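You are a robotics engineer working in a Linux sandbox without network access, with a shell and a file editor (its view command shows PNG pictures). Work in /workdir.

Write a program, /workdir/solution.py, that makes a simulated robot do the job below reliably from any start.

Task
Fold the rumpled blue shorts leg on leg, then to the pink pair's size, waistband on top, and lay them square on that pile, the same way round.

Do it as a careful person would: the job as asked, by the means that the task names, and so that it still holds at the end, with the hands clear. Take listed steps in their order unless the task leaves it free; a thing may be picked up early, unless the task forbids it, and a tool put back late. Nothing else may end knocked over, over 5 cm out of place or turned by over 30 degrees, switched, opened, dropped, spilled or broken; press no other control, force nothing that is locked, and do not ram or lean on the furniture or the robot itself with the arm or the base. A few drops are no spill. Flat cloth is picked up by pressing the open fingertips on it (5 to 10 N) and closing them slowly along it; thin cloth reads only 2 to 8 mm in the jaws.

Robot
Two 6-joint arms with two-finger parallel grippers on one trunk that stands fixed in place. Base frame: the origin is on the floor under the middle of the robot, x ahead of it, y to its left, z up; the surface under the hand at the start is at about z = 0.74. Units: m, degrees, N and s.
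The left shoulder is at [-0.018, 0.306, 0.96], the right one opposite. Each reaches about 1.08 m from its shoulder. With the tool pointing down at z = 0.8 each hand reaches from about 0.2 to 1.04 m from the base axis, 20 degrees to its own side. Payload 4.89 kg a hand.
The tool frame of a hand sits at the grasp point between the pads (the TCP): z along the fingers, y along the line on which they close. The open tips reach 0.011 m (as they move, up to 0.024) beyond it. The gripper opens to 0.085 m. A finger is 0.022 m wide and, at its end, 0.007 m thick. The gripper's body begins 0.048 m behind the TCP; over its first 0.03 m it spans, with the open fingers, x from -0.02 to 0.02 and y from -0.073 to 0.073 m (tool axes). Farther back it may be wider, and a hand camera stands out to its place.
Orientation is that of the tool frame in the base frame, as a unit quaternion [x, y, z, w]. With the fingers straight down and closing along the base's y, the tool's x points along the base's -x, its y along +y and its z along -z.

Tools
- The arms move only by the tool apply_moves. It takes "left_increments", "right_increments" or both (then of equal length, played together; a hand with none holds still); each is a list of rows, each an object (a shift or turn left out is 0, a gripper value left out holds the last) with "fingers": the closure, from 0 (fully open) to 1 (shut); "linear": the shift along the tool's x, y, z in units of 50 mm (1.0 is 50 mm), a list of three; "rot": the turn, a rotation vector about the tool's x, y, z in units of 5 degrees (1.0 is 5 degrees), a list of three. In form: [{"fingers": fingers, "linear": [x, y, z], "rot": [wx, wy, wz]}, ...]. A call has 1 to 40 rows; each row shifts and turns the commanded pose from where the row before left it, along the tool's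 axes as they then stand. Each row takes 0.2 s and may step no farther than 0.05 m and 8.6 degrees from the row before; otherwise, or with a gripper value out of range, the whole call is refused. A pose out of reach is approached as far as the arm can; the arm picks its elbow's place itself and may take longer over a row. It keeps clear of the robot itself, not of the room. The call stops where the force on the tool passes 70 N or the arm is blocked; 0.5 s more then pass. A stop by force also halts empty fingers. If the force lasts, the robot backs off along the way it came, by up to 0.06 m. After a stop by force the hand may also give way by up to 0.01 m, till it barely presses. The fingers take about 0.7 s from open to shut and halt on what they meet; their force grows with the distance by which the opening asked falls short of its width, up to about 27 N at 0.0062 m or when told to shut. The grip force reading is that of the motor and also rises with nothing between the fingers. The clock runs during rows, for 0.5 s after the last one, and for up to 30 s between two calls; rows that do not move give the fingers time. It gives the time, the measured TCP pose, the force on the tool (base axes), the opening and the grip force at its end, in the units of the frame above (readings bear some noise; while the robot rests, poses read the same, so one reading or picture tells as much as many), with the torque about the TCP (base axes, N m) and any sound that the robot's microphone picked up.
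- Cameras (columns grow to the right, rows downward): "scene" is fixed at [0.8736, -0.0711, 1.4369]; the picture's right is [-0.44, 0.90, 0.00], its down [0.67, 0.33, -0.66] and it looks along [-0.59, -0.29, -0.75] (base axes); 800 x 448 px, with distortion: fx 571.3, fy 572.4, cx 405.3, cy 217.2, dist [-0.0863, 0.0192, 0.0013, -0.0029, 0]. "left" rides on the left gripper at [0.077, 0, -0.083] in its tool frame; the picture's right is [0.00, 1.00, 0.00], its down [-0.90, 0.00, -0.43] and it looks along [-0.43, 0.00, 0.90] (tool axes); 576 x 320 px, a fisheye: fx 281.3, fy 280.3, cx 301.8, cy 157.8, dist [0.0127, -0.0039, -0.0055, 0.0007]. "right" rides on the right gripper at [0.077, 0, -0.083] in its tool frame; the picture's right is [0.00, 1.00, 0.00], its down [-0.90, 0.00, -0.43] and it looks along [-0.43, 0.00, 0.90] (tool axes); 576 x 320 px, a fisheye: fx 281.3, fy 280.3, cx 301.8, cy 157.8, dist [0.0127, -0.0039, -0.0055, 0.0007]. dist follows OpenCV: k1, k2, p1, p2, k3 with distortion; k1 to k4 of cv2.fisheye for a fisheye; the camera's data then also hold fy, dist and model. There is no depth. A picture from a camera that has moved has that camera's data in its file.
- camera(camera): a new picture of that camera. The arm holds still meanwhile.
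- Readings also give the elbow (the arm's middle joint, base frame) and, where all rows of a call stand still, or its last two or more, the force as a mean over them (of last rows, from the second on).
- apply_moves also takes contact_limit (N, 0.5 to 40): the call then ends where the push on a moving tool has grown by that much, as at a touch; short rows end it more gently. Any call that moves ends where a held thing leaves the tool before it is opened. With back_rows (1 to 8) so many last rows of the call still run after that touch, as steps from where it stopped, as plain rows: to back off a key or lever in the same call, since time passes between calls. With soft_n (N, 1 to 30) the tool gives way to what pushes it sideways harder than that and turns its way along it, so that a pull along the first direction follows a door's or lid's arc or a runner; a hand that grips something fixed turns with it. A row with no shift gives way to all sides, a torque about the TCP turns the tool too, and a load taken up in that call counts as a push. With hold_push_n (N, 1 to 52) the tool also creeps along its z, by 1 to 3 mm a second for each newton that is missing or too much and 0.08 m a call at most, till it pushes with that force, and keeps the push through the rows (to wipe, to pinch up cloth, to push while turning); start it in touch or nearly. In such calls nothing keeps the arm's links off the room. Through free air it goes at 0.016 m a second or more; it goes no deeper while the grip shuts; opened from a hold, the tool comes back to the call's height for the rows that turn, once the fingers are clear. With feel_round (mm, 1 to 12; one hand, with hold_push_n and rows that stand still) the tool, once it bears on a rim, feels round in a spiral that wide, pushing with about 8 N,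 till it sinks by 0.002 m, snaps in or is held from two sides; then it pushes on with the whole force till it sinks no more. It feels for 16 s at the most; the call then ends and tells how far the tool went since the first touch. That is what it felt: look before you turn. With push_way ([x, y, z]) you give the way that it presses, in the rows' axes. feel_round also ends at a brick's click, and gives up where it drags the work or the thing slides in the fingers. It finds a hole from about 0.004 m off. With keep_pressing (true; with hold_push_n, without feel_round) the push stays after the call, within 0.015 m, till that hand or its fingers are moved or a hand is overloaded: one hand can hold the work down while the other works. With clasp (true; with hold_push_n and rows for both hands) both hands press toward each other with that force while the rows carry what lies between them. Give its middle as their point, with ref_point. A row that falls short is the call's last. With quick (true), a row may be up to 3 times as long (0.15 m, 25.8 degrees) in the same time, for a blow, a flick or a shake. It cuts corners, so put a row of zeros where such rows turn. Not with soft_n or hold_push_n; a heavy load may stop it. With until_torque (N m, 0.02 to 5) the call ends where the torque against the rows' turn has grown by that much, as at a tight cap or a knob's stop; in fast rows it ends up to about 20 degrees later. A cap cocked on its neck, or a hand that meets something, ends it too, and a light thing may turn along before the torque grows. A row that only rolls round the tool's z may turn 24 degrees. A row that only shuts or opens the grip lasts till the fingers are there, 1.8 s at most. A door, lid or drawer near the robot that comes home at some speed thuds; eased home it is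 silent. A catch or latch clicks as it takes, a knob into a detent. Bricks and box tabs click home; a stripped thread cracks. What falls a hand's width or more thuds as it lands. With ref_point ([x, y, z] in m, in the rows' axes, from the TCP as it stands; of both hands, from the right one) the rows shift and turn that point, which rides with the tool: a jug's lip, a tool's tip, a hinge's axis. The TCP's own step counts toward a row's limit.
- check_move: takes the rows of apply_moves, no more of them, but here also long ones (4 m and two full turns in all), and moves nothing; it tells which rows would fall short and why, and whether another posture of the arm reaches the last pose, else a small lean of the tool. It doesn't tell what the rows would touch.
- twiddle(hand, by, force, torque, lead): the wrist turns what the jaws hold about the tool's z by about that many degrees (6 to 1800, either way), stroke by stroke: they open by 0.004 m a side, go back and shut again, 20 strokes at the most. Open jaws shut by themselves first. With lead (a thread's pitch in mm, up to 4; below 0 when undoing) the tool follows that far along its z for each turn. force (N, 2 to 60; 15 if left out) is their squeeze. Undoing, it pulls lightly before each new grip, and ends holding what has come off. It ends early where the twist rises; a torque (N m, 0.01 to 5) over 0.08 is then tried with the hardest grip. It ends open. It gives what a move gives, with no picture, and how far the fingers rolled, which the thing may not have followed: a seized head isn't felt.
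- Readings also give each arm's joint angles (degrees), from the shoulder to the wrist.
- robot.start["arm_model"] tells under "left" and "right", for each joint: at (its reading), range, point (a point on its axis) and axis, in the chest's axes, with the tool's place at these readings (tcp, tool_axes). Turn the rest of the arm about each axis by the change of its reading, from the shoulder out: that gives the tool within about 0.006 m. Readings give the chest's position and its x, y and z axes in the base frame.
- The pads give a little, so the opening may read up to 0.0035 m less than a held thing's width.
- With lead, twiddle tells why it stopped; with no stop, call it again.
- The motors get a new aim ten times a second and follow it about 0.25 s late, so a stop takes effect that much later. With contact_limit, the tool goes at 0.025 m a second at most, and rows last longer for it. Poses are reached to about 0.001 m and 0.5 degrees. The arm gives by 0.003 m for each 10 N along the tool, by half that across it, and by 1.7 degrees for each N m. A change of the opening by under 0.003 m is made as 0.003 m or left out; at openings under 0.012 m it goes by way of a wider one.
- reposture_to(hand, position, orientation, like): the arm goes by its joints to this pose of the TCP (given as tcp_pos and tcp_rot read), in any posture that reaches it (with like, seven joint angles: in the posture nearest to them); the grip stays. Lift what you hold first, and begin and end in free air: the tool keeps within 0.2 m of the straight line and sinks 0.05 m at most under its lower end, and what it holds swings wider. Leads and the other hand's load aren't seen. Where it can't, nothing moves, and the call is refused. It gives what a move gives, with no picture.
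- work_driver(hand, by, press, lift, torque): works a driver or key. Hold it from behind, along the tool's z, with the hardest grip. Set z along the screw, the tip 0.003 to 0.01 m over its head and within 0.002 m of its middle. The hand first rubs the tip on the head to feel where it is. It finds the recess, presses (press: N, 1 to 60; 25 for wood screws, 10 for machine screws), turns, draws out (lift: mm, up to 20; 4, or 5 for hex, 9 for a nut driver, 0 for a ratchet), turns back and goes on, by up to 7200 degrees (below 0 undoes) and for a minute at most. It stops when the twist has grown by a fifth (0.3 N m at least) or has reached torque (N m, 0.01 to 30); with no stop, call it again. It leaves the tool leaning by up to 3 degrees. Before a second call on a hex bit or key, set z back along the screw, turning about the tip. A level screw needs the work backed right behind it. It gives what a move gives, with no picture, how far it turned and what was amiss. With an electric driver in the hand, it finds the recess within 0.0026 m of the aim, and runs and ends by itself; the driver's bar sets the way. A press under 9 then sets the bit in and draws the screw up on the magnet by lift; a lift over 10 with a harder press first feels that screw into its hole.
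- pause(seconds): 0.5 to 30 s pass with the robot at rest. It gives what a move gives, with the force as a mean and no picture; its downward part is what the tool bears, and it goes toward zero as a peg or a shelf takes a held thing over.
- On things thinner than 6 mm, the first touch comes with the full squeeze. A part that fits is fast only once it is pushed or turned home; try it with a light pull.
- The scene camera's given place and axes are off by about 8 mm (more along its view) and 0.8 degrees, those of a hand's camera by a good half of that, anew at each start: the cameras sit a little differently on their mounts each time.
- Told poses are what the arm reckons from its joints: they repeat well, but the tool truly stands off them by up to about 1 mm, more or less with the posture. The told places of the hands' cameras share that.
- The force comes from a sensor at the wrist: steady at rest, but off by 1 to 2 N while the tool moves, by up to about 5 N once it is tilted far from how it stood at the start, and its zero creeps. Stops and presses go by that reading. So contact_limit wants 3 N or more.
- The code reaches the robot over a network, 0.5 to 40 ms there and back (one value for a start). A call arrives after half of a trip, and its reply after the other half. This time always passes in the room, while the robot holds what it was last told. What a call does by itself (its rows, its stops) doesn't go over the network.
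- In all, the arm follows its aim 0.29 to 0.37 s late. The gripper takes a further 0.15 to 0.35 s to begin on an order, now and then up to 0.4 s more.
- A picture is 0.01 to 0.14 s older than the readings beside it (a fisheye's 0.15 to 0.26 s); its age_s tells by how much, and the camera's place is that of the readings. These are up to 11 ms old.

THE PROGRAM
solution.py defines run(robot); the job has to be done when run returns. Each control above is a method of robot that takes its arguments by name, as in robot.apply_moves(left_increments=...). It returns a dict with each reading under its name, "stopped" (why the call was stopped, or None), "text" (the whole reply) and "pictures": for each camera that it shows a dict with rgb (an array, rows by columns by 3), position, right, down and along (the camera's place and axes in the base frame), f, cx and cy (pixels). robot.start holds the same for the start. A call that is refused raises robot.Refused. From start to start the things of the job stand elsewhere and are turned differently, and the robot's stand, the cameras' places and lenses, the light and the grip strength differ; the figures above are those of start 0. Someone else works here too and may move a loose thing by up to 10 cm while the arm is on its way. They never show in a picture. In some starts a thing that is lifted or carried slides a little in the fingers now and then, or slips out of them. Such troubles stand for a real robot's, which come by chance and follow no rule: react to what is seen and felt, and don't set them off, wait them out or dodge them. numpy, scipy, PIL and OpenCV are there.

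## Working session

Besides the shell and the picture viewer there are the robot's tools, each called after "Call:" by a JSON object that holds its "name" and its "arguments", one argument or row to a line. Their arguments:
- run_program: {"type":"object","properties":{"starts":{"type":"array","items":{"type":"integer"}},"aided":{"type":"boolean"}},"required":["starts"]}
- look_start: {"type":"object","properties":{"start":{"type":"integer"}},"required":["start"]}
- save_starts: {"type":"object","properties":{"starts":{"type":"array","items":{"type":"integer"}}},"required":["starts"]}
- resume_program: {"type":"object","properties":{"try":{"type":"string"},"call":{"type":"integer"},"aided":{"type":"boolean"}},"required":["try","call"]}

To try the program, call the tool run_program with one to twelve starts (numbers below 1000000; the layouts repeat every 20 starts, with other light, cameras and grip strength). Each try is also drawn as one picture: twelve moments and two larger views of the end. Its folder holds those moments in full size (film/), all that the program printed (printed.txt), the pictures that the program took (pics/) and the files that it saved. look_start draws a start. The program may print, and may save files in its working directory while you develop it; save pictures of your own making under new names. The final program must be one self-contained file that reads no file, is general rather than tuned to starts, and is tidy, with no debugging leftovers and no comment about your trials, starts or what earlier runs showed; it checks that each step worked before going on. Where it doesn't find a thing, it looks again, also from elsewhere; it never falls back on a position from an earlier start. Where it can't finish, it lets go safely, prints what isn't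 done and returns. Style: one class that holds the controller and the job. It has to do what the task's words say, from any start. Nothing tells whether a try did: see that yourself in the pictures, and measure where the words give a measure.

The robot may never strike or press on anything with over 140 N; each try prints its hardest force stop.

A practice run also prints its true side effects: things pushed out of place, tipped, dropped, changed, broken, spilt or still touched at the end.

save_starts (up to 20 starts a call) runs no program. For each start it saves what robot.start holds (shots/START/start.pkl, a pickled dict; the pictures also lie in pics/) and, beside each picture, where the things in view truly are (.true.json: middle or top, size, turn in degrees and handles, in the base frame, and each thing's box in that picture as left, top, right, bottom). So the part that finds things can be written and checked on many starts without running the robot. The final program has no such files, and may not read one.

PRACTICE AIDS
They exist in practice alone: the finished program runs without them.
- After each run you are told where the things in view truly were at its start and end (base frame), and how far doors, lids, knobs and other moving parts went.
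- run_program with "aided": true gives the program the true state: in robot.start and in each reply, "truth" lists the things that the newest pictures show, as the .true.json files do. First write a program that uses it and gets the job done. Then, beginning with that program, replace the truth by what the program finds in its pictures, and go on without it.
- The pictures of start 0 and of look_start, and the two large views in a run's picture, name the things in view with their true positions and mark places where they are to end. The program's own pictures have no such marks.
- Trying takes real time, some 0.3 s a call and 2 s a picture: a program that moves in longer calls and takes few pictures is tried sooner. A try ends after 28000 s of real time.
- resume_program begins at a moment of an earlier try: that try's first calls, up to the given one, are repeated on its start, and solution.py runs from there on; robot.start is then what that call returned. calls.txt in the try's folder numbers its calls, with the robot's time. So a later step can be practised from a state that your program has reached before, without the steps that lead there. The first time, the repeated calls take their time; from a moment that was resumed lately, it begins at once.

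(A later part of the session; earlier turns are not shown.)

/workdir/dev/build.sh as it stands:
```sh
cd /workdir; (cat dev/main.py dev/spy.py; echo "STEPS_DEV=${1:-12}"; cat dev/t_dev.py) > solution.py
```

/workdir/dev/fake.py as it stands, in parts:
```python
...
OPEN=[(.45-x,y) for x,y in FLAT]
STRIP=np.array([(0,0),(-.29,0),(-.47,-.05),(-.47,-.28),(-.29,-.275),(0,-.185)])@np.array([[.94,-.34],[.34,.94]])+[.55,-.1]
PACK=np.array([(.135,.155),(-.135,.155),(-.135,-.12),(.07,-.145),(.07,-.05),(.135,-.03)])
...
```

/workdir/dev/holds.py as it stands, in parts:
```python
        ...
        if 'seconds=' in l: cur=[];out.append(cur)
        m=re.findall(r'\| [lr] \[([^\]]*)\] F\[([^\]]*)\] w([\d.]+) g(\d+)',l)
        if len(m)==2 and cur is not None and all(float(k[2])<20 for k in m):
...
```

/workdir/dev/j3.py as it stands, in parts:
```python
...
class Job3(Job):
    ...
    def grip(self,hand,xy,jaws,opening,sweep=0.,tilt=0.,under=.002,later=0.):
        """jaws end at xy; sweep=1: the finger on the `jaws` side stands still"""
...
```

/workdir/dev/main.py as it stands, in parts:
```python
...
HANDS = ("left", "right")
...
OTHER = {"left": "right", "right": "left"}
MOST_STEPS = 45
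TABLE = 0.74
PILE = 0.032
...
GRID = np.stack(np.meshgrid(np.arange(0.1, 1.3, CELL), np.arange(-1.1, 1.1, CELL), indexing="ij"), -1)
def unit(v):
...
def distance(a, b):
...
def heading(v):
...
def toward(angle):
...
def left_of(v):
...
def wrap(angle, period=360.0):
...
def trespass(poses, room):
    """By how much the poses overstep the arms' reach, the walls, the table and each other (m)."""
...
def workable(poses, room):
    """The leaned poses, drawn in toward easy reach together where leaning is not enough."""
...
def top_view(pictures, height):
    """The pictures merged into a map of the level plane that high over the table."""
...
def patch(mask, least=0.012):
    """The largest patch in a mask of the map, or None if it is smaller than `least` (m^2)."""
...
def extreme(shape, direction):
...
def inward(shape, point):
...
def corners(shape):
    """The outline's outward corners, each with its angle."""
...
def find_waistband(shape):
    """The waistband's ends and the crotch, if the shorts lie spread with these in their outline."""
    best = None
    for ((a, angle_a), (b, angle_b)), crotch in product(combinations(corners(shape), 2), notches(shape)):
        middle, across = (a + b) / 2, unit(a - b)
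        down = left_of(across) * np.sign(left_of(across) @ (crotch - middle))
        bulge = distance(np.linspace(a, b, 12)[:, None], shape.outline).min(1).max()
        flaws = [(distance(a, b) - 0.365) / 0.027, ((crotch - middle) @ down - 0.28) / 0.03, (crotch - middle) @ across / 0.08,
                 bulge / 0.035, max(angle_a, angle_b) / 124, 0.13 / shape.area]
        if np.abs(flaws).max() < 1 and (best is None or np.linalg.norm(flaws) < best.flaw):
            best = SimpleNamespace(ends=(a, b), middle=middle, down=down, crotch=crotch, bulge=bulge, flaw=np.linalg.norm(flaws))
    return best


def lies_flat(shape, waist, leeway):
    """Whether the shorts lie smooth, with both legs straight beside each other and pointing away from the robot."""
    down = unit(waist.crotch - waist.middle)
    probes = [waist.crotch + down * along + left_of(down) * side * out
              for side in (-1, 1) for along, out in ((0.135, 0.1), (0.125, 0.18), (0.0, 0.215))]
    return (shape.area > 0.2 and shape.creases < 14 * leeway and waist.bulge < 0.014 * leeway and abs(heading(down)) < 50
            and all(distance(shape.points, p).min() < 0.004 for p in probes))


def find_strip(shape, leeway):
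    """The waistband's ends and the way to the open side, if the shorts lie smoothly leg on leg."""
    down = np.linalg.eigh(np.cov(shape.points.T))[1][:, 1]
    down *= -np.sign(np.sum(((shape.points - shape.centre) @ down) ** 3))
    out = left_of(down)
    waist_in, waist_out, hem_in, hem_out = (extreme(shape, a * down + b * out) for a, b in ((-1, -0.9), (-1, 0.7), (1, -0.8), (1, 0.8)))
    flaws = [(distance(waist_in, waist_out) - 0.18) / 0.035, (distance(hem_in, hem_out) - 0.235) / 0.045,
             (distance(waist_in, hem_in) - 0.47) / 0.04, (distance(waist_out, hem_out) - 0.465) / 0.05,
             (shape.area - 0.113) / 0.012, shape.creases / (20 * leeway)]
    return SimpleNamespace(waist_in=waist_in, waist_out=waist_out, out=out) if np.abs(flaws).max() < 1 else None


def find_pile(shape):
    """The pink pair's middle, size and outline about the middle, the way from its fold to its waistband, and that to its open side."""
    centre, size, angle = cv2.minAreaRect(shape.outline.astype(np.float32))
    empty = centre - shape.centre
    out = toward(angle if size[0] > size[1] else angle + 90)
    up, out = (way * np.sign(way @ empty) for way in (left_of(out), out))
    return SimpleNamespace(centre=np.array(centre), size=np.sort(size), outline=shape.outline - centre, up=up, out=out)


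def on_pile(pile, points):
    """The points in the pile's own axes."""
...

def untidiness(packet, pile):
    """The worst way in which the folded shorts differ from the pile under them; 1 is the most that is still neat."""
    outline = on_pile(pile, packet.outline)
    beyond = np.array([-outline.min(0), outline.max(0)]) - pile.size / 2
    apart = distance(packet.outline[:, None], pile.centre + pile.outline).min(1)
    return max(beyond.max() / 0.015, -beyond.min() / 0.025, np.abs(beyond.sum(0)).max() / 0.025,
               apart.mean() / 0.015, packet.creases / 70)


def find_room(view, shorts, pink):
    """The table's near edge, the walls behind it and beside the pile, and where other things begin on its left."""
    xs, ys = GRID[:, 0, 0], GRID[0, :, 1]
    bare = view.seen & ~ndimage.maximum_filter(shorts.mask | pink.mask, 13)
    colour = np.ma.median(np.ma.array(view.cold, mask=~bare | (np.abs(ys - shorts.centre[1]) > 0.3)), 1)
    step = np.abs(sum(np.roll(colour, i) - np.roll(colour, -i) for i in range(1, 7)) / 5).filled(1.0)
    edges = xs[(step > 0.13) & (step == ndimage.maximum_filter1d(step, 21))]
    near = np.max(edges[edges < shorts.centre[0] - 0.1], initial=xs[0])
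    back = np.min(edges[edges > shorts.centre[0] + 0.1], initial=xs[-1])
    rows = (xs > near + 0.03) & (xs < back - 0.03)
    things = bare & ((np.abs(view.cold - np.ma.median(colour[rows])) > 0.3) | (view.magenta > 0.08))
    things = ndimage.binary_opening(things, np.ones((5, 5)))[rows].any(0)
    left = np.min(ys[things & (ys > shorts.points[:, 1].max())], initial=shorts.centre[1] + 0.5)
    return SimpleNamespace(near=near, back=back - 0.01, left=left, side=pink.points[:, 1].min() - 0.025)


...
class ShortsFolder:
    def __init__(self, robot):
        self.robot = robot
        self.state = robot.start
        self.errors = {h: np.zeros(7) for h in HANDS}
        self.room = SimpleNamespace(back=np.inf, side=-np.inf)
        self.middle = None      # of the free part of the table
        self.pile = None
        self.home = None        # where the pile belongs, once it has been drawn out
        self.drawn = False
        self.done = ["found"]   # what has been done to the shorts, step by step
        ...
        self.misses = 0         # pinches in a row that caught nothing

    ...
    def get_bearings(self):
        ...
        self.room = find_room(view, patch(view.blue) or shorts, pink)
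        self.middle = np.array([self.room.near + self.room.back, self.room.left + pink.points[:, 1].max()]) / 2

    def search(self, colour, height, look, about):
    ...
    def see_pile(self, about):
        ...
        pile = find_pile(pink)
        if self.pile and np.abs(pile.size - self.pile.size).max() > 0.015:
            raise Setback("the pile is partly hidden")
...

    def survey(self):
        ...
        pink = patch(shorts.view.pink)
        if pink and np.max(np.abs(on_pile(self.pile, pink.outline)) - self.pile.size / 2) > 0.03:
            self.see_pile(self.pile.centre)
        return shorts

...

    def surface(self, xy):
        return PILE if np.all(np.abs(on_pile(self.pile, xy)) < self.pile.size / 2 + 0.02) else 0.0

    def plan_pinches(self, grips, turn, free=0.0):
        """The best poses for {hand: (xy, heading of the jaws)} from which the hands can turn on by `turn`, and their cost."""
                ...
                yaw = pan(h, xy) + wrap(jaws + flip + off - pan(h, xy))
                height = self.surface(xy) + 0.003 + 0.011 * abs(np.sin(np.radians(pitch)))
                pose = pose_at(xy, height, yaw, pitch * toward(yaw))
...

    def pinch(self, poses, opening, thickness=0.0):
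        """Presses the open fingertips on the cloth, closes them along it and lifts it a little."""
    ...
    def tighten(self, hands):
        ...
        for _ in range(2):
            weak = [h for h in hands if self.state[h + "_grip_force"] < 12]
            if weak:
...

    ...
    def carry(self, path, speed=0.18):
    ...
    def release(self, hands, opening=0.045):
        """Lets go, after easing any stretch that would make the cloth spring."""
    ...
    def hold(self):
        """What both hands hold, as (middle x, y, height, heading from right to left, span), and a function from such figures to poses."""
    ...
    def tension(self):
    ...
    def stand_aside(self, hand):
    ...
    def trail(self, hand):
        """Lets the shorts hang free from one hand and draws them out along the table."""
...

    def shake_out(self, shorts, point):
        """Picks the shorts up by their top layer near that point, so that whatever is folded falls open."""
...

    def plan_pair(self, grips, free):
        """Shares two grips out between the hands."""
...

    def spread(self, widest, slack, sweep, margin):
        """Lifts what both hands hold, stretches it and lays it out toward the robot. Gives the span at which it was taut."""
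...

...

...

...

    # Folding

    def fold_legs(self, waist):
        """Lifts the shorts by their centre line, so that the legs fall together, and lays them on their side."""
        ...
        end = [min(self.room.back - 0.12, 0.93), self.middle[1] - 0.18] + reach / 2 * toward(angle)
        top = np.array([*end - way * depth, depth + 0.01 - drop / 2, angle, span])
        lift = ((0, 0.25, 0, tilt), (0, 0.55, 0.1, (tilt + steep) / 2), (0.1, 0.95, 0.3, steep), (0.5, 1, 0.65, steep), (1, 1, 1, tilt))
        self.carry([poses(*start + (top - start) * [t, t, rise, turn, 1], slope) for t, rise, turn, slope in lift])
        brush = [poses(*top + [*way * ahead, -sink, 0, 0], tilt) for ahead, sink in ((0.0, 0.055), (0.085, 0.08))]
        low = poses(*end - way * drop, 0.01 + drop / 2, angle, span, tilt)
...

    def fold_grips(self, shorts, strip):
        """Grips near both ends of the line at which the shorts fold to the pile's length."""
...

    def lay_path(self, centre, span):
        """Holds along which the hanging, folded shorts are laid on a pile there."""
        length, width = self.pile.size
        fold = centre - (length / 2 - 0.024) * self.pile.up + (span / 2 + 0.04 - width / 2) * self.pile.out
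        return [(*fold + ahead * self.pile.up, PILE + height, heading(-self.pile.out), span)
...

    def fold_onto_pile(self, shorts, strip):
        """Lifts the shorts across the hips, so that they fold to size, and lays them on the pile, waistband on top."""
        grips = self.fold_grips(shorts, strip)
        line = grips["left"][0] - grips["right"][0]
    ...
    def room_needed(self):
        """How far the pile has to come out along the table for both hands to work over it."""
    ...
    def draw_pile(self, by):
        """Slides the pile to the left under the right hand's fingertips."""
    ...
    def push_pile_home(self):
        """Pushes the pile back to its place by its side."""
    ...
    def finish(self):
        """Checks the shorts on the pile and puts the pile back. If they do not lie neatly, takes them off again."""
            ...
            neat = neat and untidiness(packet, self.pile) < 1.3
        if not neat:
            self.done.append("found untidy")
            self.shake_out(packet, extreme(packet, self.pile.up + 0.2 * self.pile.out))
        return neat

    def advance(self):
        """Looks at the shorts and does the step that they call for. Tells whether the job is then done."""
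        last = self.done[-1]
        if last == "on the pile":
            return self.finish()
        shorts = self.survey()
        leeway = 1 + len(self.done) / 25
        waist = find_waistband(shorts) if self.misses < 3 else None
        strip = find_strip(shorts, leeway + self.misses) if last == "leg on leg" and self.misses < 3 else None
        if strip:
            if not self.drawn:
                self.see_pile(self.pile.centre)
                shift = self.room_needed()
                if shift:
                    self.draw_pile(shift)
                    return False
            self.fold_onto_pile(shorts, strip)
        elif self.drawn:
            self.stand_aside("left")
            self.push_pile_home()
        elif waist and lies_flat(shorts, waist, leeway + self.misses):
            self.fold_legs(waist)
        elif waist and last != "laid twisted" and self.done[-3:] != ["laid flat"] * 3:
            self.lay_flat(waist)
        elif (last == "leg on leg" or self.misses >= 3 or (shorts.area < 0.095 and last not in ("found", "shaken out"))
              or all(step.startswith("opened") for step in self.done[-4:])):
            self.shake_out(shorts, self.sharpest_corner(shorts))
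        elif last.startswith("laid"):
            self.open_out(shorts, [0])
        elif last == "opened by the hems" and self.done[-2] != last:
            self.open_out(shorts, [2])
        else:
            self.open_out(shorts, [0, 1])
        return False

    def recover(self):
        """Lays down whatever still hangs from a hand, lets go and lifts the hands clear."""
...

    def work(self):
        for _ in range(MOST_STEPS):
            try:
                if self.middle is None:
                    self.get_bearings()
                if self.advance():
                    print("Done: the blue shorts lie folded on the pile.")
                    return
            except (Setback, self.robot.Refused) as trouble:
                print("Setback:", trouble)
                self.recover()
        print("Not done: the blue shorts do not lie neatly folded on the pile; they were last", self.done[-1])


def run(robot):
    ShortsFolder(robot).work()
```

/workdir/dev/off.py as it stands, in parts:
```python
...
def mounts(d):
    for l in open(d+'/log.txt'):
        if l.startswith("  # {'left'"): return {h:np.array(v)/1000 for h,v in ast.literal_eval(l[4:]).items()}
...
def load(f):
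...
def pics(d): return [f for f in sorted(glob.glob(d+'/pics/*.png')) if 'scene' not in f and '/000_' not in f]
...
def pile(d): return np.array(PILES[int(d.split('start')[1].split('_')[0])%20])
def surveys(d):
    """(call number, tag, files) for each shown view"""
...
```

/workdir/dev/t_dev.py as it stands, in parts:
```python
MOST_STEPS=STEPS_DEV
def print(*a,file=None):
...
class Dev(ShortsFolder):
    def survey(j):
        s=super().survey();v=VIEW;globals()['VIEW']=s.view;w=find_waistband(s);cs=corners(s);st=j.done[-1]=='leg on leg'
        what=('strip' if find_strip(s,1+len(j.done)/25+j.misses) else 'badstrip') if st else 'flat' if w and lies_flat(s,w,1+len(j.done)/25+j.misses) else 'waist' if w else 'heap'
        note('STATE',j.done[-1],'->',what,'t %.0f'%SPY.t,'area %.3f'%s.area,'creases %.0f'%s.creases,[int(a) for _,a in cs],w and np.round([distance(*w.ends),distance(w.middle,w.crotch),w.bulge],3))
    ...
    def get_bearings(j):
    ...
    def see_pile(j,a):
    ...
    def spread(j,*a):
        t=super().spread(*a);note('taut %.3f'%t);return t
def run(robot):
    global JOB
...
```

```bash
cd /workdir && SZ=330 PAT='v*strip,v*end' COLS=6 python3 dev/rows.py 030 1 5 9 11 13 14 17
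```

```text
(no output)
```

View /workdir/dev/m1.png

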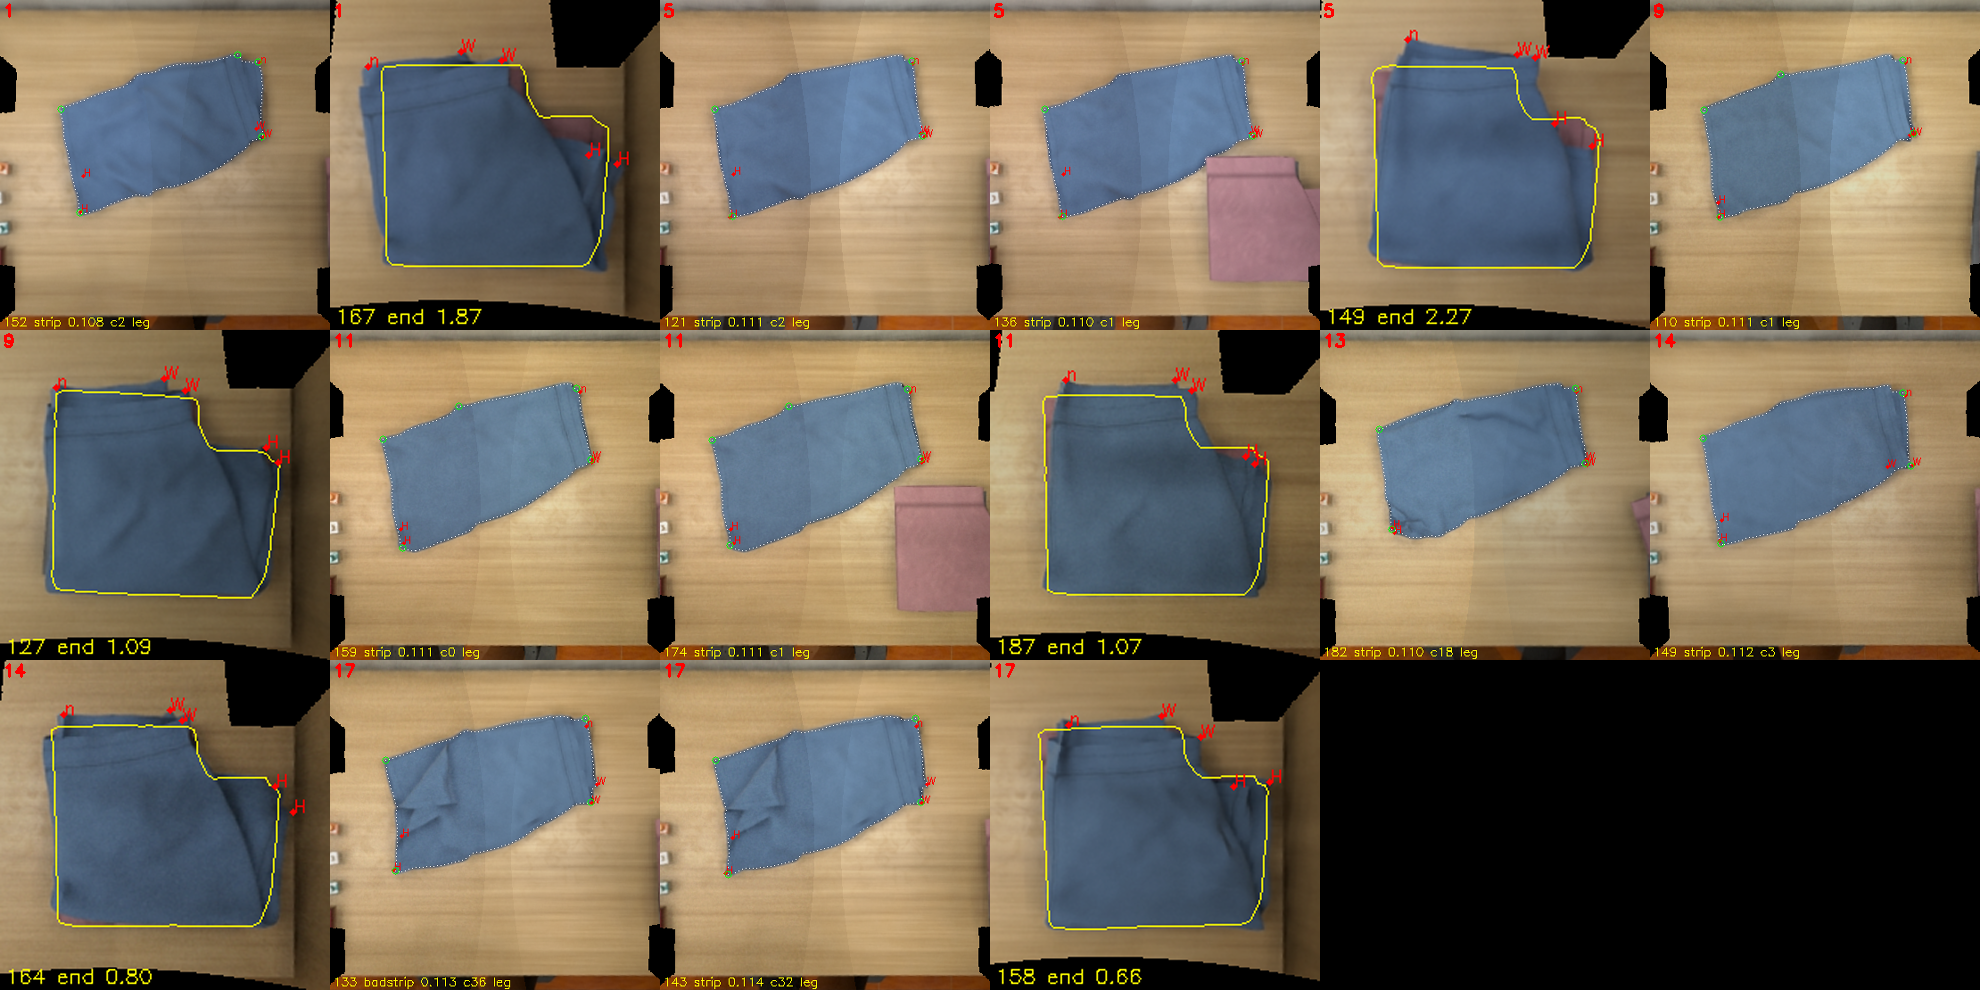

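```bash
cd /workdir && cat > dev/folds.py <<'E'
import sys;sys.path.insert(0,'/workdir/dev')
from off import *
np.set_printoptions(precision=3,suppress=True,linewidth=200)
for run in sys.argv[1:]:
  for d in sorted(glob.glob(f'runs/{run}_*')):
    S=list(surveys(d));L=open(d+'/log.txt').read().split('\n')
    for (n,tag,F),(n2,tag2,F2) in zip(S,S[1:]):
        if tag!='strip' or tag2!='end': continue
        sh=M.patch(M.top_view([load(f) for f in F],.008).blue)
        H=[re.findall(r'\| [lr] \[([^\]]*)\] F\[([^\]]*)\] w([\d.]+) g(\d+)',l) for l in L if l.startswith('[') and n<int(re.match(r'\[(\d+)',l)[1])<n2]
        H=[m for m in H if len(m)==2 and all(float(k[2])<25 for k in m)]
        a,b=[np.array(eval(k[0]))[:2] for k in H[0]];out=M.unit(b-a);down=-M.left_of(out)
        ax=np.linalg.eigh(np.cov(sh.points.T))[1][:,1]
        u=(sh.outline-a)@out;v=-(sh.outline-a)@down
        k=(u<.05)&(v>0)&(v<.21);inner=np.degrees(np.polyfit(v[k],u[k],1)[0])
        U=(sh.points-a)@out;V=-(sh.points-a)@down
        b2=M.patch(M.top_view([load(F2[-1])],.042).blue);o=b2.outline-b2.outline.min(0);P=b2.points-b2.outline.min(0)
        k=(o[:,0]<.04)&(o[:,1]>.07)&(o[:,1]<.26);base=np.degrees(np.polyfit(o[k,1],o[k,0],1)[0])
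        flap=-np.degrees((P[(P[:,0]>.235)&(P[:,0]<.26),1].mean()-P[(P[:,0]>.02)&(P[:,0]<.05),1].mean()-.04)/.21)-base
        k=(o[:,1]>.2)&(o[:,0]>.03)&(o[:,0]<.24);res=-np.degrees(np.polyfit(o[k,0],o[k,1],1)[0])-base
        T=[(np.array(eval(m[1][1]))-eval(m[0][1]))[1]/2 for m in H[1:]]
        print(d[5:].replace('start',''),'axis %.1f inner %.1f vmax %.3f span %.3f'%(M.wrap(M.heading(down)-M.heading(ax),180),inner,v.max(),M.distance(a,b)),'-> left %.1f flap %.1f'%(res,flap),np.ptp(o,axis=0),'|',*[f'{m[0][2]}/{m[0][3]},{m[1][2]}/{m[1][3]}' for m in (H[0],H[-1])],'T',np.round(T))
E
python3 dev/folds.py 025 030
```

```text
025_0 axis -15.2 inner -2.3 vmax 0.268 span 0.210 -> left 0.2 flap -1.1 [0.29  0.314] | 8.3/23,7.2/24 5.0/27,7.9/26 T [10. 14.]
025_18 axis -12.0 inner -1.0 vmax 0.269 span 0.205 -> left 0.2 flap 0.9 [0.28 0.31] | 7.1/38,7.1/24 6.5/35,7.1/24 T [6. 4.]
025_2 axis -13.7 inner -2.0 vmax 0.272 span 0.207 -> left 3.0 flap 3.7 [0.282 0.298] | 9.4/19,8.2/23 8.6/18,8.2/23 T [9. 7.]
025_3 axis -15.5 inner -1.1 vmax 0.270 span 0.207 -> left -0.8 flap -3.4 [0.28  0.298] | 8.1/39,6.7/15 6.1/32,7.2/17 T [10.  8.]
025_6 axis -12.1 inner -0.9 vmax 0.271 span 0.209 -> left -1.0 flap -2.5 [0.276 0.306] | 7.2/29,6.8/26 7.2/29,6.8/25 T [11. 17.]
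025_7 axis -11.9 inner 1.9 vmax 0.280 span 0.216 -> left 2.9 flap 0.9 [0.302 0.308] | 7.3/41,3.8/45 6.6/39,3.5/45 T [15. 13.]
025_8 axis -14.2 inner 0.4 vmax 0.270 span 0.200 -> left 2.3 flap 1.1 [0.28  0.294] | 7.3/17,7.9/10 7.7/18,7.3/18 T [6. 6.]
030_1 axis -19.3 inner -6.7 vmax 0.268 span 0.207 -> left -9.3 flap -10.4 [0.286 0.348] | 9.7/31,6.9/12 7.6/24,7.1/24 T [4. 1.]
030_11 axis -14.6 inner -0.4 vmax 0.272 span 0.199 -> left 2.4 flap 0.5 [0.282 0.298] | 7.2/34,6.5/35 6.5/31,6.5/36 T [9. 3. 0.]
030_14 axis -19.2 inner -3.3 vmax 0.264 span 0.209 -> left -5.6 flap -7.4 [0.28  0.322] | 9.2/20,6.4/13 6.4/14,7.3/14 T [3. 1.]
030_17 axis -14.3 inner -3.4 vmax 0.266 span 0.197 -> left 1.3 flap 0.5 [0.28  0.298] | 7.2/14,7.2/29 6.8/13,7.2/29 T [5. 6. 1.]
030_5 axis -12.4 inner 1.3 vmax 0.285 span 0.202 -> left 4.3 flap 3.9 [0.306 0.298] | 7.6/22,7.6/25 6.9/20,6.9/23 T [9. 2. 1.]
030_9 axis -16.8 inner -3.9 vmax 0.267 span 0.201 -> left -1.7 flap -3.2 [0.284 0.312] | 7.6/19,8.4/6 7.6/19,7.6/12 T [ 4. -0.]
```

```bash
cd /workdir && cat > /tmp/ed.py <<'E'
s=open('/workdir/dev/main.py').read()
def between(a,b,new):
    global s
    i=s.index(a);j=s.index(b,i) if b else len(s)
    s=s[:i]+new+s[j:]
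def rep(a,b):
    global s
    assert s.count(a)==1,(a,s.count(a));s=s.replace(a,b)
def save(): open('/workdir/dev/main.py','w').write(s)
E
cp /tmp/ed.py dev/ed.py; cat > /tmp/g.py <<'E'
import sys,pickle;sys.path.insert(0,'/workdir/dev')
import main as M,numpy as np
from itertools import combinations
from collections import Counter
db=pickle.load(open('/tmp/db030.pkl','rb'))+pickle.load(open('/tmp/db.pkl','rb'))
R=[]
for d,n,tag,s,(T,top) in db:
    if tag not in('heap','open'): continue
    cs=M.corners(s);lab=[('H' if M.distance(T[:2,:2],p).min()<.035 else 'W' if M.distance(T[2:4,:2],p).min()<.035 else 'x') for p,_ in cs]
    R.append((n<24,s,cs,lab,T))
for wa in (.002,.003,.004):
  for wo in (0,.3,.6):
    C=Counter();F=[]
    for first,s,cs,lab,T in R:
        def m(k):
            (a,A),(b,B)=cs[k[0]],cs[k[1]];return M.distance(a,b)-wa*(max(A,95)+max(B,95))+wo*abs((s.centre-a)@M.left_of(M.unit(b-a)))
        P=sorted([k for k in combinations(range(len(cs)),2) if M.distance(cs[k[0]][0],cs[k[1]][0])>.2],key=m,reverse=True);i,j=P[0]
        if first:
            o=T[0,:2];e=M.unit(T[1,:2]-o);F.append(round(1000*(m(P[0])-m(P[1])))*(1 if max((cs[i][0]-o)@e,(cs[j][0]-o)@e)<0 else -1))
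        else: C[''.join(sorted(lab[i]+lab[j]))]+=1
    print(wa,wo,sorted(C.items()),sorted(F)[:8],sorted(F)[-1])
E
python3 /tmp/g.py; grep -A1 '^\[125\] ' runs/030_start12/log.txt | cut -c1-170
```

```text
0.002 0 [('HH', 32), ('HW', 22), ('Hx', 49), ('Wx', 25), ('xx', 18)] [-17, -17, -15, -12, -11, -9, -9, -8] 13
0.002 0.3 [('HH', 35), ('HW', 16), ('Hx', 56), ('Wx', 23), ('xx', 16)] [-10, -9, -8, -5, -4, 0, 0, 0] 22
0.002 0.6 [('HH', 46), ('HW', 13), ('Hx', 44), ('Wx', 26), ('xx', 17)] [-2, -2, -1, 2, 3, 7, 8, 8] 31
0.003 0 [('HH', 31), ('HW', 22), ('Hx', 49), ('WW', 1), ('Wx', 26), ('xx', 17)] [-17, -14, -13, -9, -7, -4, -4, -3] 29
0.003 0.3 [('HH', 39), ('HW', 17), ('Hx', 51), ('WW', 1), ('Wx', 23), ('xx', 15)] [-10, -6, -6, -2, -1, 3, 5, 6] 38
0.003 0.6 [('HH', 46), ('HW', 14), ('Hx', 42), ('WW', 1), ('Wx', 27), ('xx', 16)] [-2, 1, 1, 5, 6, 11, 13, 14] 48
0.004 0 [('HH', 33), ('HW', 22), ('Hx', 49), ('WW', 1), ('Wx', 25), ('xx', 16)] [-17, -11, -10, -6, -4, 0, 2, 3] 45
0.004 0.3 [('HH', 38), ('HW', 18), ('Hx', 49), ('WW', 1), ('Wx', 26), ('xx', 14)] [-10, -4, -3, 1, 3, 7, 10, 12] 55
0.004 0.6 [('HH', 46), ('HW', 14), ('Hx', 42), ('WW', 1), ('Wx', 28), ('xx', 15)] [-2, 3, 4, 8, 9, 14, 19, 19] 64
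[125] camera camera=right
    T [[0.381, -0.256, 0.754], [0.396, 0.259, 0.741], [0.82, 0.171, 0.746], [0.787, -0.148, 0.741]] [0.816, 0.007, 0.745] 0.71 top 0.784 [[0.794, -0.162, 0.748], [0.821, 
```

```bash
cd /workdir && cat > /tmp/e2.py <<'E'
exec(open('/workdir/dev/ed.py').read())
rep('''        flaws = [(distance(a, b) - 0.365) / 0.027, ((crotch - middle) @ down - 0.28) / 0.03, (crotch - middle) @ across / 0.08,
                 bulge / 0.035, max(angle_a, angle_b) / 124, 0.13 / shape.area]''',
'''        flaws = [(distance(a, b) - 0.355) / 0.038, ((crotch - middle) @ down - 0.28) / 0.033, (crotch - middle) @ across / 0.08,
                 bulge / 0.035, max(angle_a, angle_b) / 126, 0.125 / shape.area]''')
rep('''    return (shape.area > 0.2 and shape.creases < 14 * leeway and waist.bulge < 0.014 * leeway and abs(heading(down)) < 50
            and all(''','''    return (shape.area > 0.2 and shape.creases < 14 * leeway and waist.bulge < 0.014 * leeway and distance(*waist.ends) > 0.342
            and abs(heading(down)) < 50 and all(''')
between('def find_strip(','def find_pile(','''def find_strip(shape, leeway):
    """The way from the waistband to the hems, if the shorts lie smoothly leg on leg."""
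    axis = np.linalg.eigh(np.cov(shape.points.T))[1][:, 1]
    axis *= -np.sign(np.sum(((shape.points - shape.centre) @ axis) ** 3))
    waist_in, waist_out, hem_in, hem_out = (extreme(shape, a * axis + b * left_of(axis)) for a, b in ((-1, -0.9), (-1, 0.7), (1, -0.8), (1, 0.8)))
    flaws = [(distance(waist_in, waist_out) - 0.175) / 0.022, (distance(hem_in, hem_out) - 0.245) / 0.025,
             (distance(waist_in, hem_in) - 0.45) / 0.025, (distance(waist_out, hem_out) - 0.47) / 0.028,
             (shape.area - 0.112) / 0.006, shape.creases / 11]
    return toward(heading(axis) - FLARE) if np.abs(flaws).max() < leeway else None


''')
rep('''MOST_STEPS = 45
''','''MOST_STEPS = 50
FLARE = 15.5
''')
rep('''def untidiness(packet, pile):''','''def off_pile(pile, points):
    """How far the points lie outside the pile's edges."""
    return np.max(np.abs(on_pile(pile, points)) - pile.size / 2, -1)


def untidiness(packet, pile):''')
rep('''    return max(beyond.max() / 0.015, -beyond.min() / 0.025, np.abs(beyond.sum(0)).max() / 0.025,
               apart.mean() / 0.015, packet.creases / 70)''','''    return max(np.abs(beyond).max() / 0.015, np.abs(beyond.sum(0) - 0.006).max() / 0.018, apart.mean() / 0.012, packet.creases / 60)''')
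between('    colour = np.ma.median(','    left = np.min(ys[things','''    beside = bare & (np.abs(ys - shorts.centre[1]) < 0.3)
    wood = np.median(view.cold[beside & (np.abs(xs - shorts.centre[0]) < 0.15)[:, None]])
    other = bare & ((np.abs(view.cold - wood) > 0.3) | (view.magenta > 0.08))
    beyond = xs[(other & beside).sum(1) >= 0.35 * beside.sum(1)]
    near = np.max(beyond[beyond < shorts.centre[0] - 0.1], initial=xs[0])
    back = np.min(beyond[beyond > shorts.centre[0] + 0.1], initial=xs[-1])
    things = bare & ((np.abs(view.cold - wood) > 0.45) | (view.magenta > 0.12))
    things = ndimage.binary_opening(things, np.ones((5, 5)))[(xs > near + 0.03) & (xs < back - 0.03)].any(0)
''')
rep('''        self.middle = None      # of the free part of the table
''','''        self.middle = None      # of the free part of the table, between the pile and the other things
''')
rep('''        self.middle = np.array([self.room.near + self.room.back, self.room.left + pink.points[:, 1].max()]) / 2
''','''        self.centre_work()

    def centre_work(self):
        self.middle = np.array([self.room.near + self.room.back, self.room.left + self.pile.centre[1] + self.pile.size[1] / 2]) / 2
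''')
rep('''        if pink and np.max(np.abs(on_pile(self.pile, pink.outline)) - self.pile.size / 2) > 0.03:
            self.see_pile(self.pile.centre)
''','''        if pink and off_pile(self.pile, pink.outline).max() > 0.03:
            self.see_pile(self.pile.centre)
            if not self.drawn:
                self.centre_work()
''')
between('    def surface(self, xy):','    def plan_pinches(','''    def pinchable(self, xy):
        """Whether the fingers keep clear there of the table's edge, the wall and the pile's edge."""
        return self.room.near + 0.025 < xy[0] < self.room.back - 0.04 and not -0.04 < off_pile(self.pile, xy) < 0.05

''')
rep("height = self.surface(xy) + 0.003","height = PILE * (off_pile(self.pile, xy) < 0.01) + 0.003")
rep('''_grip_force"] < 12]''','''_grip_force"] < 14]''')
between('    def shake_out(self','    def plan_pair(','''    def shake_out(self, grip):
        """Picks the shorts up by their top layer alone, so that whatever is folded falls open."""
        poses, _ = min((self.plan_pinches({h: grip}, 0.0, 60) for h in HANDS), key=lambda plan: plan[1])
        hand, = poses
        self.stand_aside(OTHER[hand])
        self.pinch(poses, 0.042 if self.misses else 0.03)
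        self.trail(hand)

    def top_grip(self, shorts):
        """Inside the sharpest corner; after each miss it is the next sharpest, and the shorts' middle comes last."""
        points = [point for point, _ in sorted(corners(shorts), key=lambda corner: corner[1])]
        grips = [(point + 0.04 * inward(shorts, point), heading(inward(shorts, point)) + 90) for point in points]
        grips = [grip for grip in grips if self.pinchable(grip[0])]
        grips.append((min(shorts.points[::25], key=lambda p: distance(p, shorts.centre) - self.pinchable(p)), 90.0))
        return grips[self.misses % len(grips)]

''')
between('    def spread(self','    # Folding\n','''    def spread(self, widest, slack, end):
        """Lifts what both hands hold, stretches it and lays it out toward the robot, up to `end`. Gives the span at which it was taut."""
        start, poses = self.hold()

        def level(x, height, span):
            return np.array([x, min(end[1], self.room.left - 0.15 - span / 2), height, 90, span])

        x, span = max(self.room.near + 0.17, 0.46), start[4] - 0.005
        self.carry([poses(*start + (level(x, 0.53, span) - start) * [t, t, rise, t, 1])
                    for t, rise in ((0.05, 0.2), (0.25, 0.45), (0.5, 0.7), (0.75, 0.9), (1, 1))], 0.22)
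        while span < widest and self.tension() < 2.2:
            span += 0.025 if slack and self.tension() < 1.0 else 0.007
            self.carry([poses(*level(x, 0.53, span))])
        taut = span - 0.0008 * self.tension()
        span = min(taut - slack, 0.6)
        narrowing = max(span - 2 * (self.room.left - self.middle[1] - 0.125), 0)
        far = min(workable(poses(*level(end[0] + 0.56, 0.5, span)), self.room)["left"][0], 1.0)
        sweep = SWEEPS["waist" if not slack else "wide" if taut > 0.45 else "narrow"]
        self.carry([poses(*level(far + (end[0] - far) * t, height, span - narrowing * t * t)) for t, height in sweep], 0.42)
        self.release(HANDS)
        return taut

    def corner_grip(self, shorts, point, angle):
        """A sharp corner is pinched from both its edges, a blunt one across its edge; each miss moves the grip inward."""
        way = inward(shorts, point)
        depth, jaws = (0.022, 90) if (angle < 115) == (self.misses % 2 == 0) else (0.016, 0)
        for more in (0.0, 0.015, 0.03):
            xy = point + (depth + 0.008 * self.misses + more) * way
            if self.pinchable(xy):
                return xy, heading(way) + jaws
        return None

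    def open_out(self, shorts, reuse):
        """Spreads the shorts by two sharp corners far apart along one side; `reuse` lists how many may be those last held."""
        def merit(pair):
            (a, angle_a), (b, angle_b) = pair
            reused = sum(any(distance(p, held) < 0.12 for held in self.let_go) for p in (a, b))
            aside = abs((shorts.centre - a) @ left_of(unit(b - a)))
            return distance(a, b) + 0.8 * aside - 0.003 * (max(angle_a, 95) + max(angle_b, 95)) + (reused in reuse)

        usable = [corner for corner in corners(shorts) if self.corner_grip(shorts, *corner)]
        pairs = [pair for pair in combinations(usable, 2) if distance(pair[0][0], pair[1][0]) > 0.22]
        for pair in sorted(pairs, key=merit, reverse=True)[:5]:
            poses = self.plan_pair([self.corner_grip(shorts, *corner) for corner in pair], 60)
            if trespass(poses, self.room).max() < 0.008:
                self.pinch(poses, 0.04)
                taut = self.spread(0.66, 0.015, (max(self.room.near + 0.105, 0.35), self.middle[1] - 0.045))
                self.done[-1] = "opened by the hems" if taut > 0.595 else "opened"
                return
        self.shake_out(self.top_grip(shorts))

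    def waist_grips(self, waist):
        """Grips across the waistband; where it looks short, they keep clear of an end that may be tucked under."""
        inset = 0.022 + 0.8 * max(0.355 - distance(*waist.ends), 0)
        return [(end + inset * unit(waist.middle - end) + (0.012 + 0.006 * self.misses) * waist.down, heading(waist.down))
                for end in waist.ends]

    def lay_flat(self, waist):
        """Spreads the shorts by the ends of their waistband."""
        self.pinch(self.plan_pair(self.waist_grips(waist), 30), 0.04)
        self.spread(0.365, 0.0, (max(self.room.near + 0.045, 0.32), self.middle[1] - 0.015))
        self.done[-1] = "laid flat"

''')
rep('''FLARE = 15.5
''','''FLARE = 15.5
SWEEPS = {"narrow": ((0, 0.49), (0.5, 0.25), (1, 0.012)),
          "wide": ((0, 0.53), (0, 0.42), (0.1, 0.35), (0.3, 0.31), (1, 0.012)),
          "waist": ((0, 0.53), (0, 0.45), (1, 0.012))}
''')
rep("top = np.array([*end - way * depth, depth","top = np.array([*end - way * (depth + 0.05), depth")
rep("((0.0, 0.055), (0.085, 0.08))","((0.0, 0.05), (0.14, 0.09))")
between('    def fold_grips(self','    def lay_path(','''    def fold_grips(self, shorts, down):
        """Grips near both ends of the line at which the shorts fold to the pile's length."""
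        out, along = left_of(down), shorts.outline @ down
        fold = np.percentile(along, 1) + self.pile.size[0] - 0.009
        across = shorts.outline[np.abs(along - fold) < 0.012] @ out
        inner, outer = across[across < across.mean()].mean(), across[across > across.mean()].mean()
        return {"left": (fold * down + (inner + 0.035) * out, heading(down)),
                "right": (fold * down + (outer - 0.03 - 0.008 * self.misses) * out, heading(down))}

''')
rep("fold = centre - (length / 2 - 0.024) * self.pile.up + (span / 2 + 0.04 - width / 2)","fold = centre - (length / 2 - 0.022) * self.pile.up + (span / 2 + 0.043 - width / 2)")
rep("def fold_onto_pile(self, shorts, strip):","def fold_onto_pile(self, shorts, down):")
rep("self.fold_grips(shorts, strip)","self.fold_grips(shorts, down)")
between('        if not neat:\n','    def recover(','''        if not neat:
            self.done.append("found untidy")
            self.shake_out((self.pile.centre + (self.pile.size[0] / 2 - 0.035) * self.pile.up, heading(self.pile.out)))
        return neat

    def fold_to_size(self, shorts, leeway):
        """Brings the pile within reach, or, once it is, folds the shorts onto it."""
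        down = find_strip(shorts, leeway + 0.2 * self.drawn + self.misses)
        if down is None or self.misses >= 3:
            self.done.append("found untidy")
            self.misses = 0
            return
        if not self.drawn:
            self.see_pile(self.pile.centre)
            shift = self.room_needed()
            if shift:
                self.draw_pile(shift)
                return
        self.fold_onto_pile(shorts, down)

    def work_toward_leg_on_leg(self, shorts, leeway):
        last = self.done[-1]
        waist = find_waistband(shorts) if self.misses < 3 else None
        in_vain = waist and last == "laid flat" and (distance(*waist.ends) < 0.34 or self.done[-3:] == [last] * 3)
        bunched = shorts.area < 0.09 and last not in ("found", "shaken out")
        if waist and lies_flat(shorts, waist, leeway + self.misses):
            self.fold_legs(waist)
        elif waist and not in_vain and all(self.pinchable(xy) for xy, _ in self.waist_grips(waist)):
            self.lay_flat(waist)
        elif bunched or last == "found untidy" or self.misses >= 3 or all(step.startswith("opened") for step in self.done[-4:]):
            self.shake_out(self.top_grip(shorts))
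        elif last == "laid flat":
            self.open_out(shorts, [0])
        elif last == "opened by the hems" and self.done[-2] != last and shorts.area > 0.145:
            self.open_out(shorts, [2])
        else:
            self.open_out(shorts, [0, 1])

    def advance(self):
        """Looks at the shorts and does the step that they call for. Tells whether the job is then done."""
        leeway = 1 + len(self.done) / 30
        if self.done[-1] == "on the pile":
            return self.finish()
        if self.done[-1] == "leg on leg":
            self.fold_to_size(self.survey(), leeway)
        elif self.drawn:
            self.stand_aside("left")
            self.push_pile_home()
        else:
            self.work_toward_leg_on_leg(self.survey(), leeway)
        return False

''')
between('    def work(self):','def run(robot)','''    def work(self):
        for step in range(MOST_STEPS + 4):
            if step >= MOST_STEPS and not self.drawn and self.done[-1] not in ("leg on leg", "on the pile"):
                break
            try:
                if self.middle is None:
                    self.get_bearings()
                if self.advance():
                    print("Done: the blue shorts lie folded on the pile.")
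                    return
            except (Setback, self.robot.Refused) as trouble:
                print("Setback:", trouble)
                self.recover()
        print("Not done: the blue shorts do not lie neatly folded on the pile; they were last", self.done[-1])
        if self.drawn:
            print("Not done: the pile is not back in its place.")


''')
save()
E
python3 /tmp/e2.py && sed -i "s|('strip' if find_strip(s,1+len(j.done)/25+j.misses) else|('strip' if find_strip(s,1+len(j.done)/30+j.misses+.2*j.drawn) is not None else|; s|len(j.done)/25|len(j.done)/30|" dev/t_dev.py && sed -i 's|max(.085\*(1-r\[.fingers.\]),.004)|max(.085*(1-r["fingers"]),.006)|; s|@np.array(\[\[.94,-.34\],\[.34,.94\]\])+\[.55,-.1\]|@np.array([[.94,-.34],[.34,.94]])+[.58,-.12]|; s|(-.47,-.05),(-.47,-.28),(-.29,-.275)|(-.45,-.04),(-.46,-.285),(-.29,-.275)|' dev/fake.py && sh dev/build.sh 9 && python3 dev/fake.py 0 6; cat > /tmp/g.py <<'E'
import sys,pickle;sys.path.insert(0,'/workdir/dev')
from off import *
for d in sorted(glob.glob('runs/030*')+glob.glob('runs/025*')):
    P=pics(d);p=pile(d);v=M.top_view([load(f) for f in P[2:8]],0.);pk=M.patch(M.top_view([load(P[8])],.028).pink)
    r=M.find_room(v,M.patch(v.blue),pk);print(d[14:],np.round([r.near-p[0],r.back-p[0],r.left-p[1]],3),end=' ')
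db=pickle.load(open('/tmp/db030.pkl','rb'))+pickle.load(open('/tmp/db.pkl','rb'))
print([(d[9:],M.find_strip(s,1.15) is not None) for d,n,tag,s,_ in db if 'strip' in tag])
print([(d,n) for d,n,tag,s,(T,_) in db if (w:=M.find_waistband(s)) and max(M.distance(T[2:4,:2],e).min() for e in w.ends)>.025])
E
python3 /tmp/g.py
```

```text
0     T [[0.5, 0, 0.74], [0.5, 0, 0.74], [0.5, 0, 0.74], [0.5, 0, 0.74]] [0.5, 0, 0.74] None top 0.8 None
   # seen pile [ 0.522 -0.761] [0.272 0.298] -0.0
   # pile [ 0.522 -0.761] [0.272 0.298] -0.0 room [-0.212  0.47  -0.174  0.867]
   # {'left': [-5.2, 6.1, 2.6, -3.3, -3.2, 0.4, 0.8], 'right': [-0.6, 2.7, 1.4, -2.0, -1.0, 0.3, 3.9]}
   # STATE found -> heap t 10 area 0.051 creases 0 [94, 79, 129, 94] None
   # taut 0.671
   # STATE opened by the hems -> waist t 41 area 0.227 creases 0 [118, 112, 91, 113, 117, 96] [0.368 0.295 0.001]
   # taut 0.368
   # STATE laid flat -> flat t 69 area 0.226 creases 0 [114, 90, 114, 118, 98, 116] [0.368 0.297 0.002]
   # STATE leg on leg -> strip t 93 area 0.108 creases 0 [98, 115, 100, 116] None
   # seen pile [ 0.522 -0.761] [0.272 0.302] -0.0
   # seen pile [ 0.518 -0.513] [0.264 0.302] -0.0
   # STATE leg on leg -> strip t 109 area 0.108 creases 0 [94, 120, 103, 111] None
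   # PACKET 2.61 near,left,far,right [-2. -4.  6. -2.] size [0.268 0.296] apart 0.0313 creases 0 t 147.99999999999994
   # STATE shaken out -> heap t 188 area 0.078 creases 0 [102, 94, 121, 95, 103] None
   # taut 0.678
   # STATE opened by the hems -> heap t 225 area 0.078 creases 0 [102, 94, 121, 95, 103] None
   # STATE shaken out -> heap t 249 area 0.078 creases 0 [102, 94, 121, 95, 103] None
   # taut 0.678
   # PRINT Not done: the blue shorts do not lie neatly folded on the pile; they were last opened by the hems
   # DONE ['found', 'opened by the hems', 'laid flat', 'leg on leg', 'on the pile', 'found untidy', 'shaken out', 'opened by the hems', 'shaken out', 'opened by the hems'] t 281.89999999999964

6     T [[0.5, 0, 0.74], [0.5, 0, 0.74], [0.5, 0, 0.74], [0.5, 0, 0.74]] [0.5, 0, 0.74] None top 0.8 None
   # seen pile [ 0.422 -0.362] [0.272 0.3  ] -0.0
   # pile [ 0.422 -0.362] [0.272 0.3  ] -0.0 room [-0.212  0.47  -0.175  0.868]
   # {'left': [-1.7, -2.6, -0.0, 1.8, -1.4, -0.1, 2.9], 'right': [2.0, -0.7, 1.1, -0.5, 1.0, -1.5, 5.6]}
   # STATE found -> heap t 9 area 0.051 creases 0 [91, 83, 133, 89] None
   # taut 0.673
   # STATE opened by the hems -> waist t 40 area 0.227 creases 0 [101, 116, 112, 101, 116, 115] [0.368 0.301 0.002]
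   # taut 0.368
   # STATE laid flat -> flat t 68 area 0.227 creases 0 [109, 100, 112, 114, 93, 118] [0.368 0.301 0.002]
   # STATE leg on leg -> strip t 92 area 0.109 creases 0 [98, 118, 93, 119] None
   # seen pile [ 0.422 -0.361] [0.272 0.302] -0.0
   # PACKET 0.56 near,left,far,right [-2. -2. -2. -2.] size [0.268 0.298] apart 0.0013 creases 0 t 121.00000000000001
   # PRINT Done: the blue shorts lie folded on the pile.
   # DONE ['found', 'opened by the hems', 'laid flat', 'leg on leg', 'on the pile'] t 121.00000000000001

0 [-0.222  0.624  0.874] 1 [-0.222  0.516  0.874] 13 [-0.22   0.816  0.874] 14 [-0.22   0.69   0.878] 16 [-0.222  0.866  0.876] 18 [-0.222  0.566  0.874] 2 [-0.222  0.816  0.876] 3 [-0.222  0.474  0.878] 5 [-0.224  0.468  0.874] 6 [-0.222  0.702  0.878] 7 [-0.224  0.47   0.876] 8 [-0.224  0.47   0.876] 1 [-0.222  0.514  0.874] 10 [-0.224  0.654  0.878] 11 [-0.224  0.626  0.874] 12 [-0.222  0.512  0.876] 13 [-0.22   0.816  0.874] 14 [-0.22   0.694  0.878] 15 [-0.222  0.472  0.878] 17 [-0.222  0.866  0.876] 19 [-0.222  0.816  0.874] 4 [-0.222  0.866  0.874] 5 [-0.222  0.47   0.876] 9 [-0.224  0.716  0.876] [('1', True), ('11', True), ('11', True), ('13', False), ('14', True), ('17', False), ('17', False), ('19', True), ('19', True), ('19', True), ('19', True), ('19', True), ('5', True), ('5', True), ('9', True), ('0', True), ('18', False), ('2', True), ('3', True), ('6', True), ('7', False), ('8', True)]
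[('030_start4', 79), ('025_start14', 107), ('025_start16', 153), ('025_start18', 51)]
```

```bash
cd /workdir && cat > /tmp/e3.py <<'E'
exec(open('/workdir/dev/ed.py').read())
between('    beside = bare &','    left = np.min(ys[things','''    colour = np.ma.array(view.cold, mask=~bare | (np.abs(ys - shorts.centre[1]) > 0.3))
    step = np.ma.median(np.abs(sum(np.roll(colour, i, 0) - np.roll(colour, -i, 0) for i in range(1, 7)) / 5), 1).filled(1.0)
    edges = xs[(step > 0.13) & (step == ndimage.maximum_filter1d(step, 15))]
    near = np.max(edges[edges < shorts.centre[0] - 0.1], initial=xs[0])
    back = np.min(edges[edges > shorts.centre[0] + 0.1], initial=xs[-1])
    rows = (xs > near + 0.03) & (xs < back - 0.03)
    things = bare & ((np.abs(view.cold - np.ma.median(colour[rows])) > 0.42) | (view.magenta > 0.11))
    things = ndimage.binary_opening(things, np.ones((5, 5)))[rows].any(0)
''')
rep("back=back - 0.01, left=left,","back=back - 0.01, left=left - 0.01,")
rep("if self.pile and np.abs(pile.size - self.pile.size).max() > 0.015:","if self.pile and (np.abs(pile.size - self.pile.size).max() > 0.015 or min(pile.up @ self.pile.up, pile.out @ self.pile.out) < 0):")
save()
E
python3 /tmp/e3.py; cat > /tmp/g.py <<'E'
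import sys,pickle;sys.path.insert(0,'/workdir/dev')
from off import *
for d in sorted(glob.glob('runs/030*')+glob.glob('runs/02[56]*')):
    P=pics(d);p=pile(d)
    if len(P)<9: continue
    view=M.top_view([load(f) for f in P[2:8]],0.);pk=M.patch(M.top_view([load(P[8])],.028).pink);sh=M.patch(view.blue)
    r=M.find_room(view,sh,pk);xs,ys=M.GRID[:,0,0]-p[0],M.GRID[0,:,1]
    bare = view.seen & ~M.ndimage.maximum_filter(sh.mask | pk.mask, 13)
    colour = np.ma.array(view.cold, mask=~bare | (np.abs(ys - sh.centre[1]) > 0.3))
    step = np.ma.median(np.abs(sum(np.roll(colour, i, 0) - np.roll(colour, -i, 0) for i in range(1, 7)) / 5), 1).filled(1.0)
    print(d[14:],np.round([r.near-p[0],r.back-p[0],r.left-p[1]],3),np.round([step[(xs>a)&(xs<b)].max() for a,b in((-.19,.44),(.46,.49))],2),end=' ')
E
python3 /tmp/g.py; tail -5 runs/026_start20/log.txt | cut -c1-200
```

```text
0 [-0.222  0.462  0.862] [0.04 0.36] 1 [-0.222  0.464  0.864] [0.04 0.36] 13 [-0.222  0.464  0.862] [0.06 0.34] 14 [-0.222  0.462  0.866] [0.05 0.37] 16 [-0.224  0.462  0.864] [0.07 0.35] 18 [-0.222  0.462  0.862] [0.06 0.34] 2 [-0.222  0.464  0.864] [0.07 0.34] 3 [-0.224  0.462  0.866] [0.06 0.34] 5 [-0.226  0.46   0.864] [0.04 0.37] 6 [-0.224  0.462  0.868] [0.04 0.37] 7 [-0.224  0.46   0.864] [0.04 0.36] 8 [-0.224  0.462  0.866] [0.04 0.38] 21 [-0.224  0.462  0.862] [0.04 0.37] 23 [-0.224  0.464  0.864] [0.06 0.33] 26 [-0.222  0.462  0.866] [0.04 0.38] 27 [-0.224  0.464  0.864] [0.05 0.36] 33 [-0.224  0.462  0.866] [0.04 0.37] 38 [-0.222  0.462  0.862] [0.04 0.38] 1 [-0.222  0.464  0.862] [0.04 0.37] 10 [-0.224  0.462  0.866] [0.04 0.36] 11 [-0.224  0.462  0.864] [0.06 0.35] 12 [-0.222  0.464  0.866] [0.08 0.36] 13 [-0.222  0.464  0.862] [0.06 0.34] 14 [-0.222  0.462  0.866] [0.05 0.37] 15 [-0.224  0.464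  0.866] [0.04 0.39] 17 [-0.224  0.464  0.864] [0.05 0.33] 19 [-0.224  0.462  0.864] [0.07 0.35] 4 [-0.222  0.464  0.864] [0.05 0.34] 5 [-0.226  0.46   0.864] [0.04 0.37] 9 [-0.226  0.46   0.866] [0.06 0.34]     T [[0.577, -0.32, 0.741], [0.613, -0.212, 0.741], [0.501, -0.314, 0.778], [0.668, -0.246, 0.741]] [0.614, -0.246, 0.741] 0.28 top 0.816 [[0.721, -0.25, 0.748], [0.512, -0.154, 0.754], [0.439, -0.3
```

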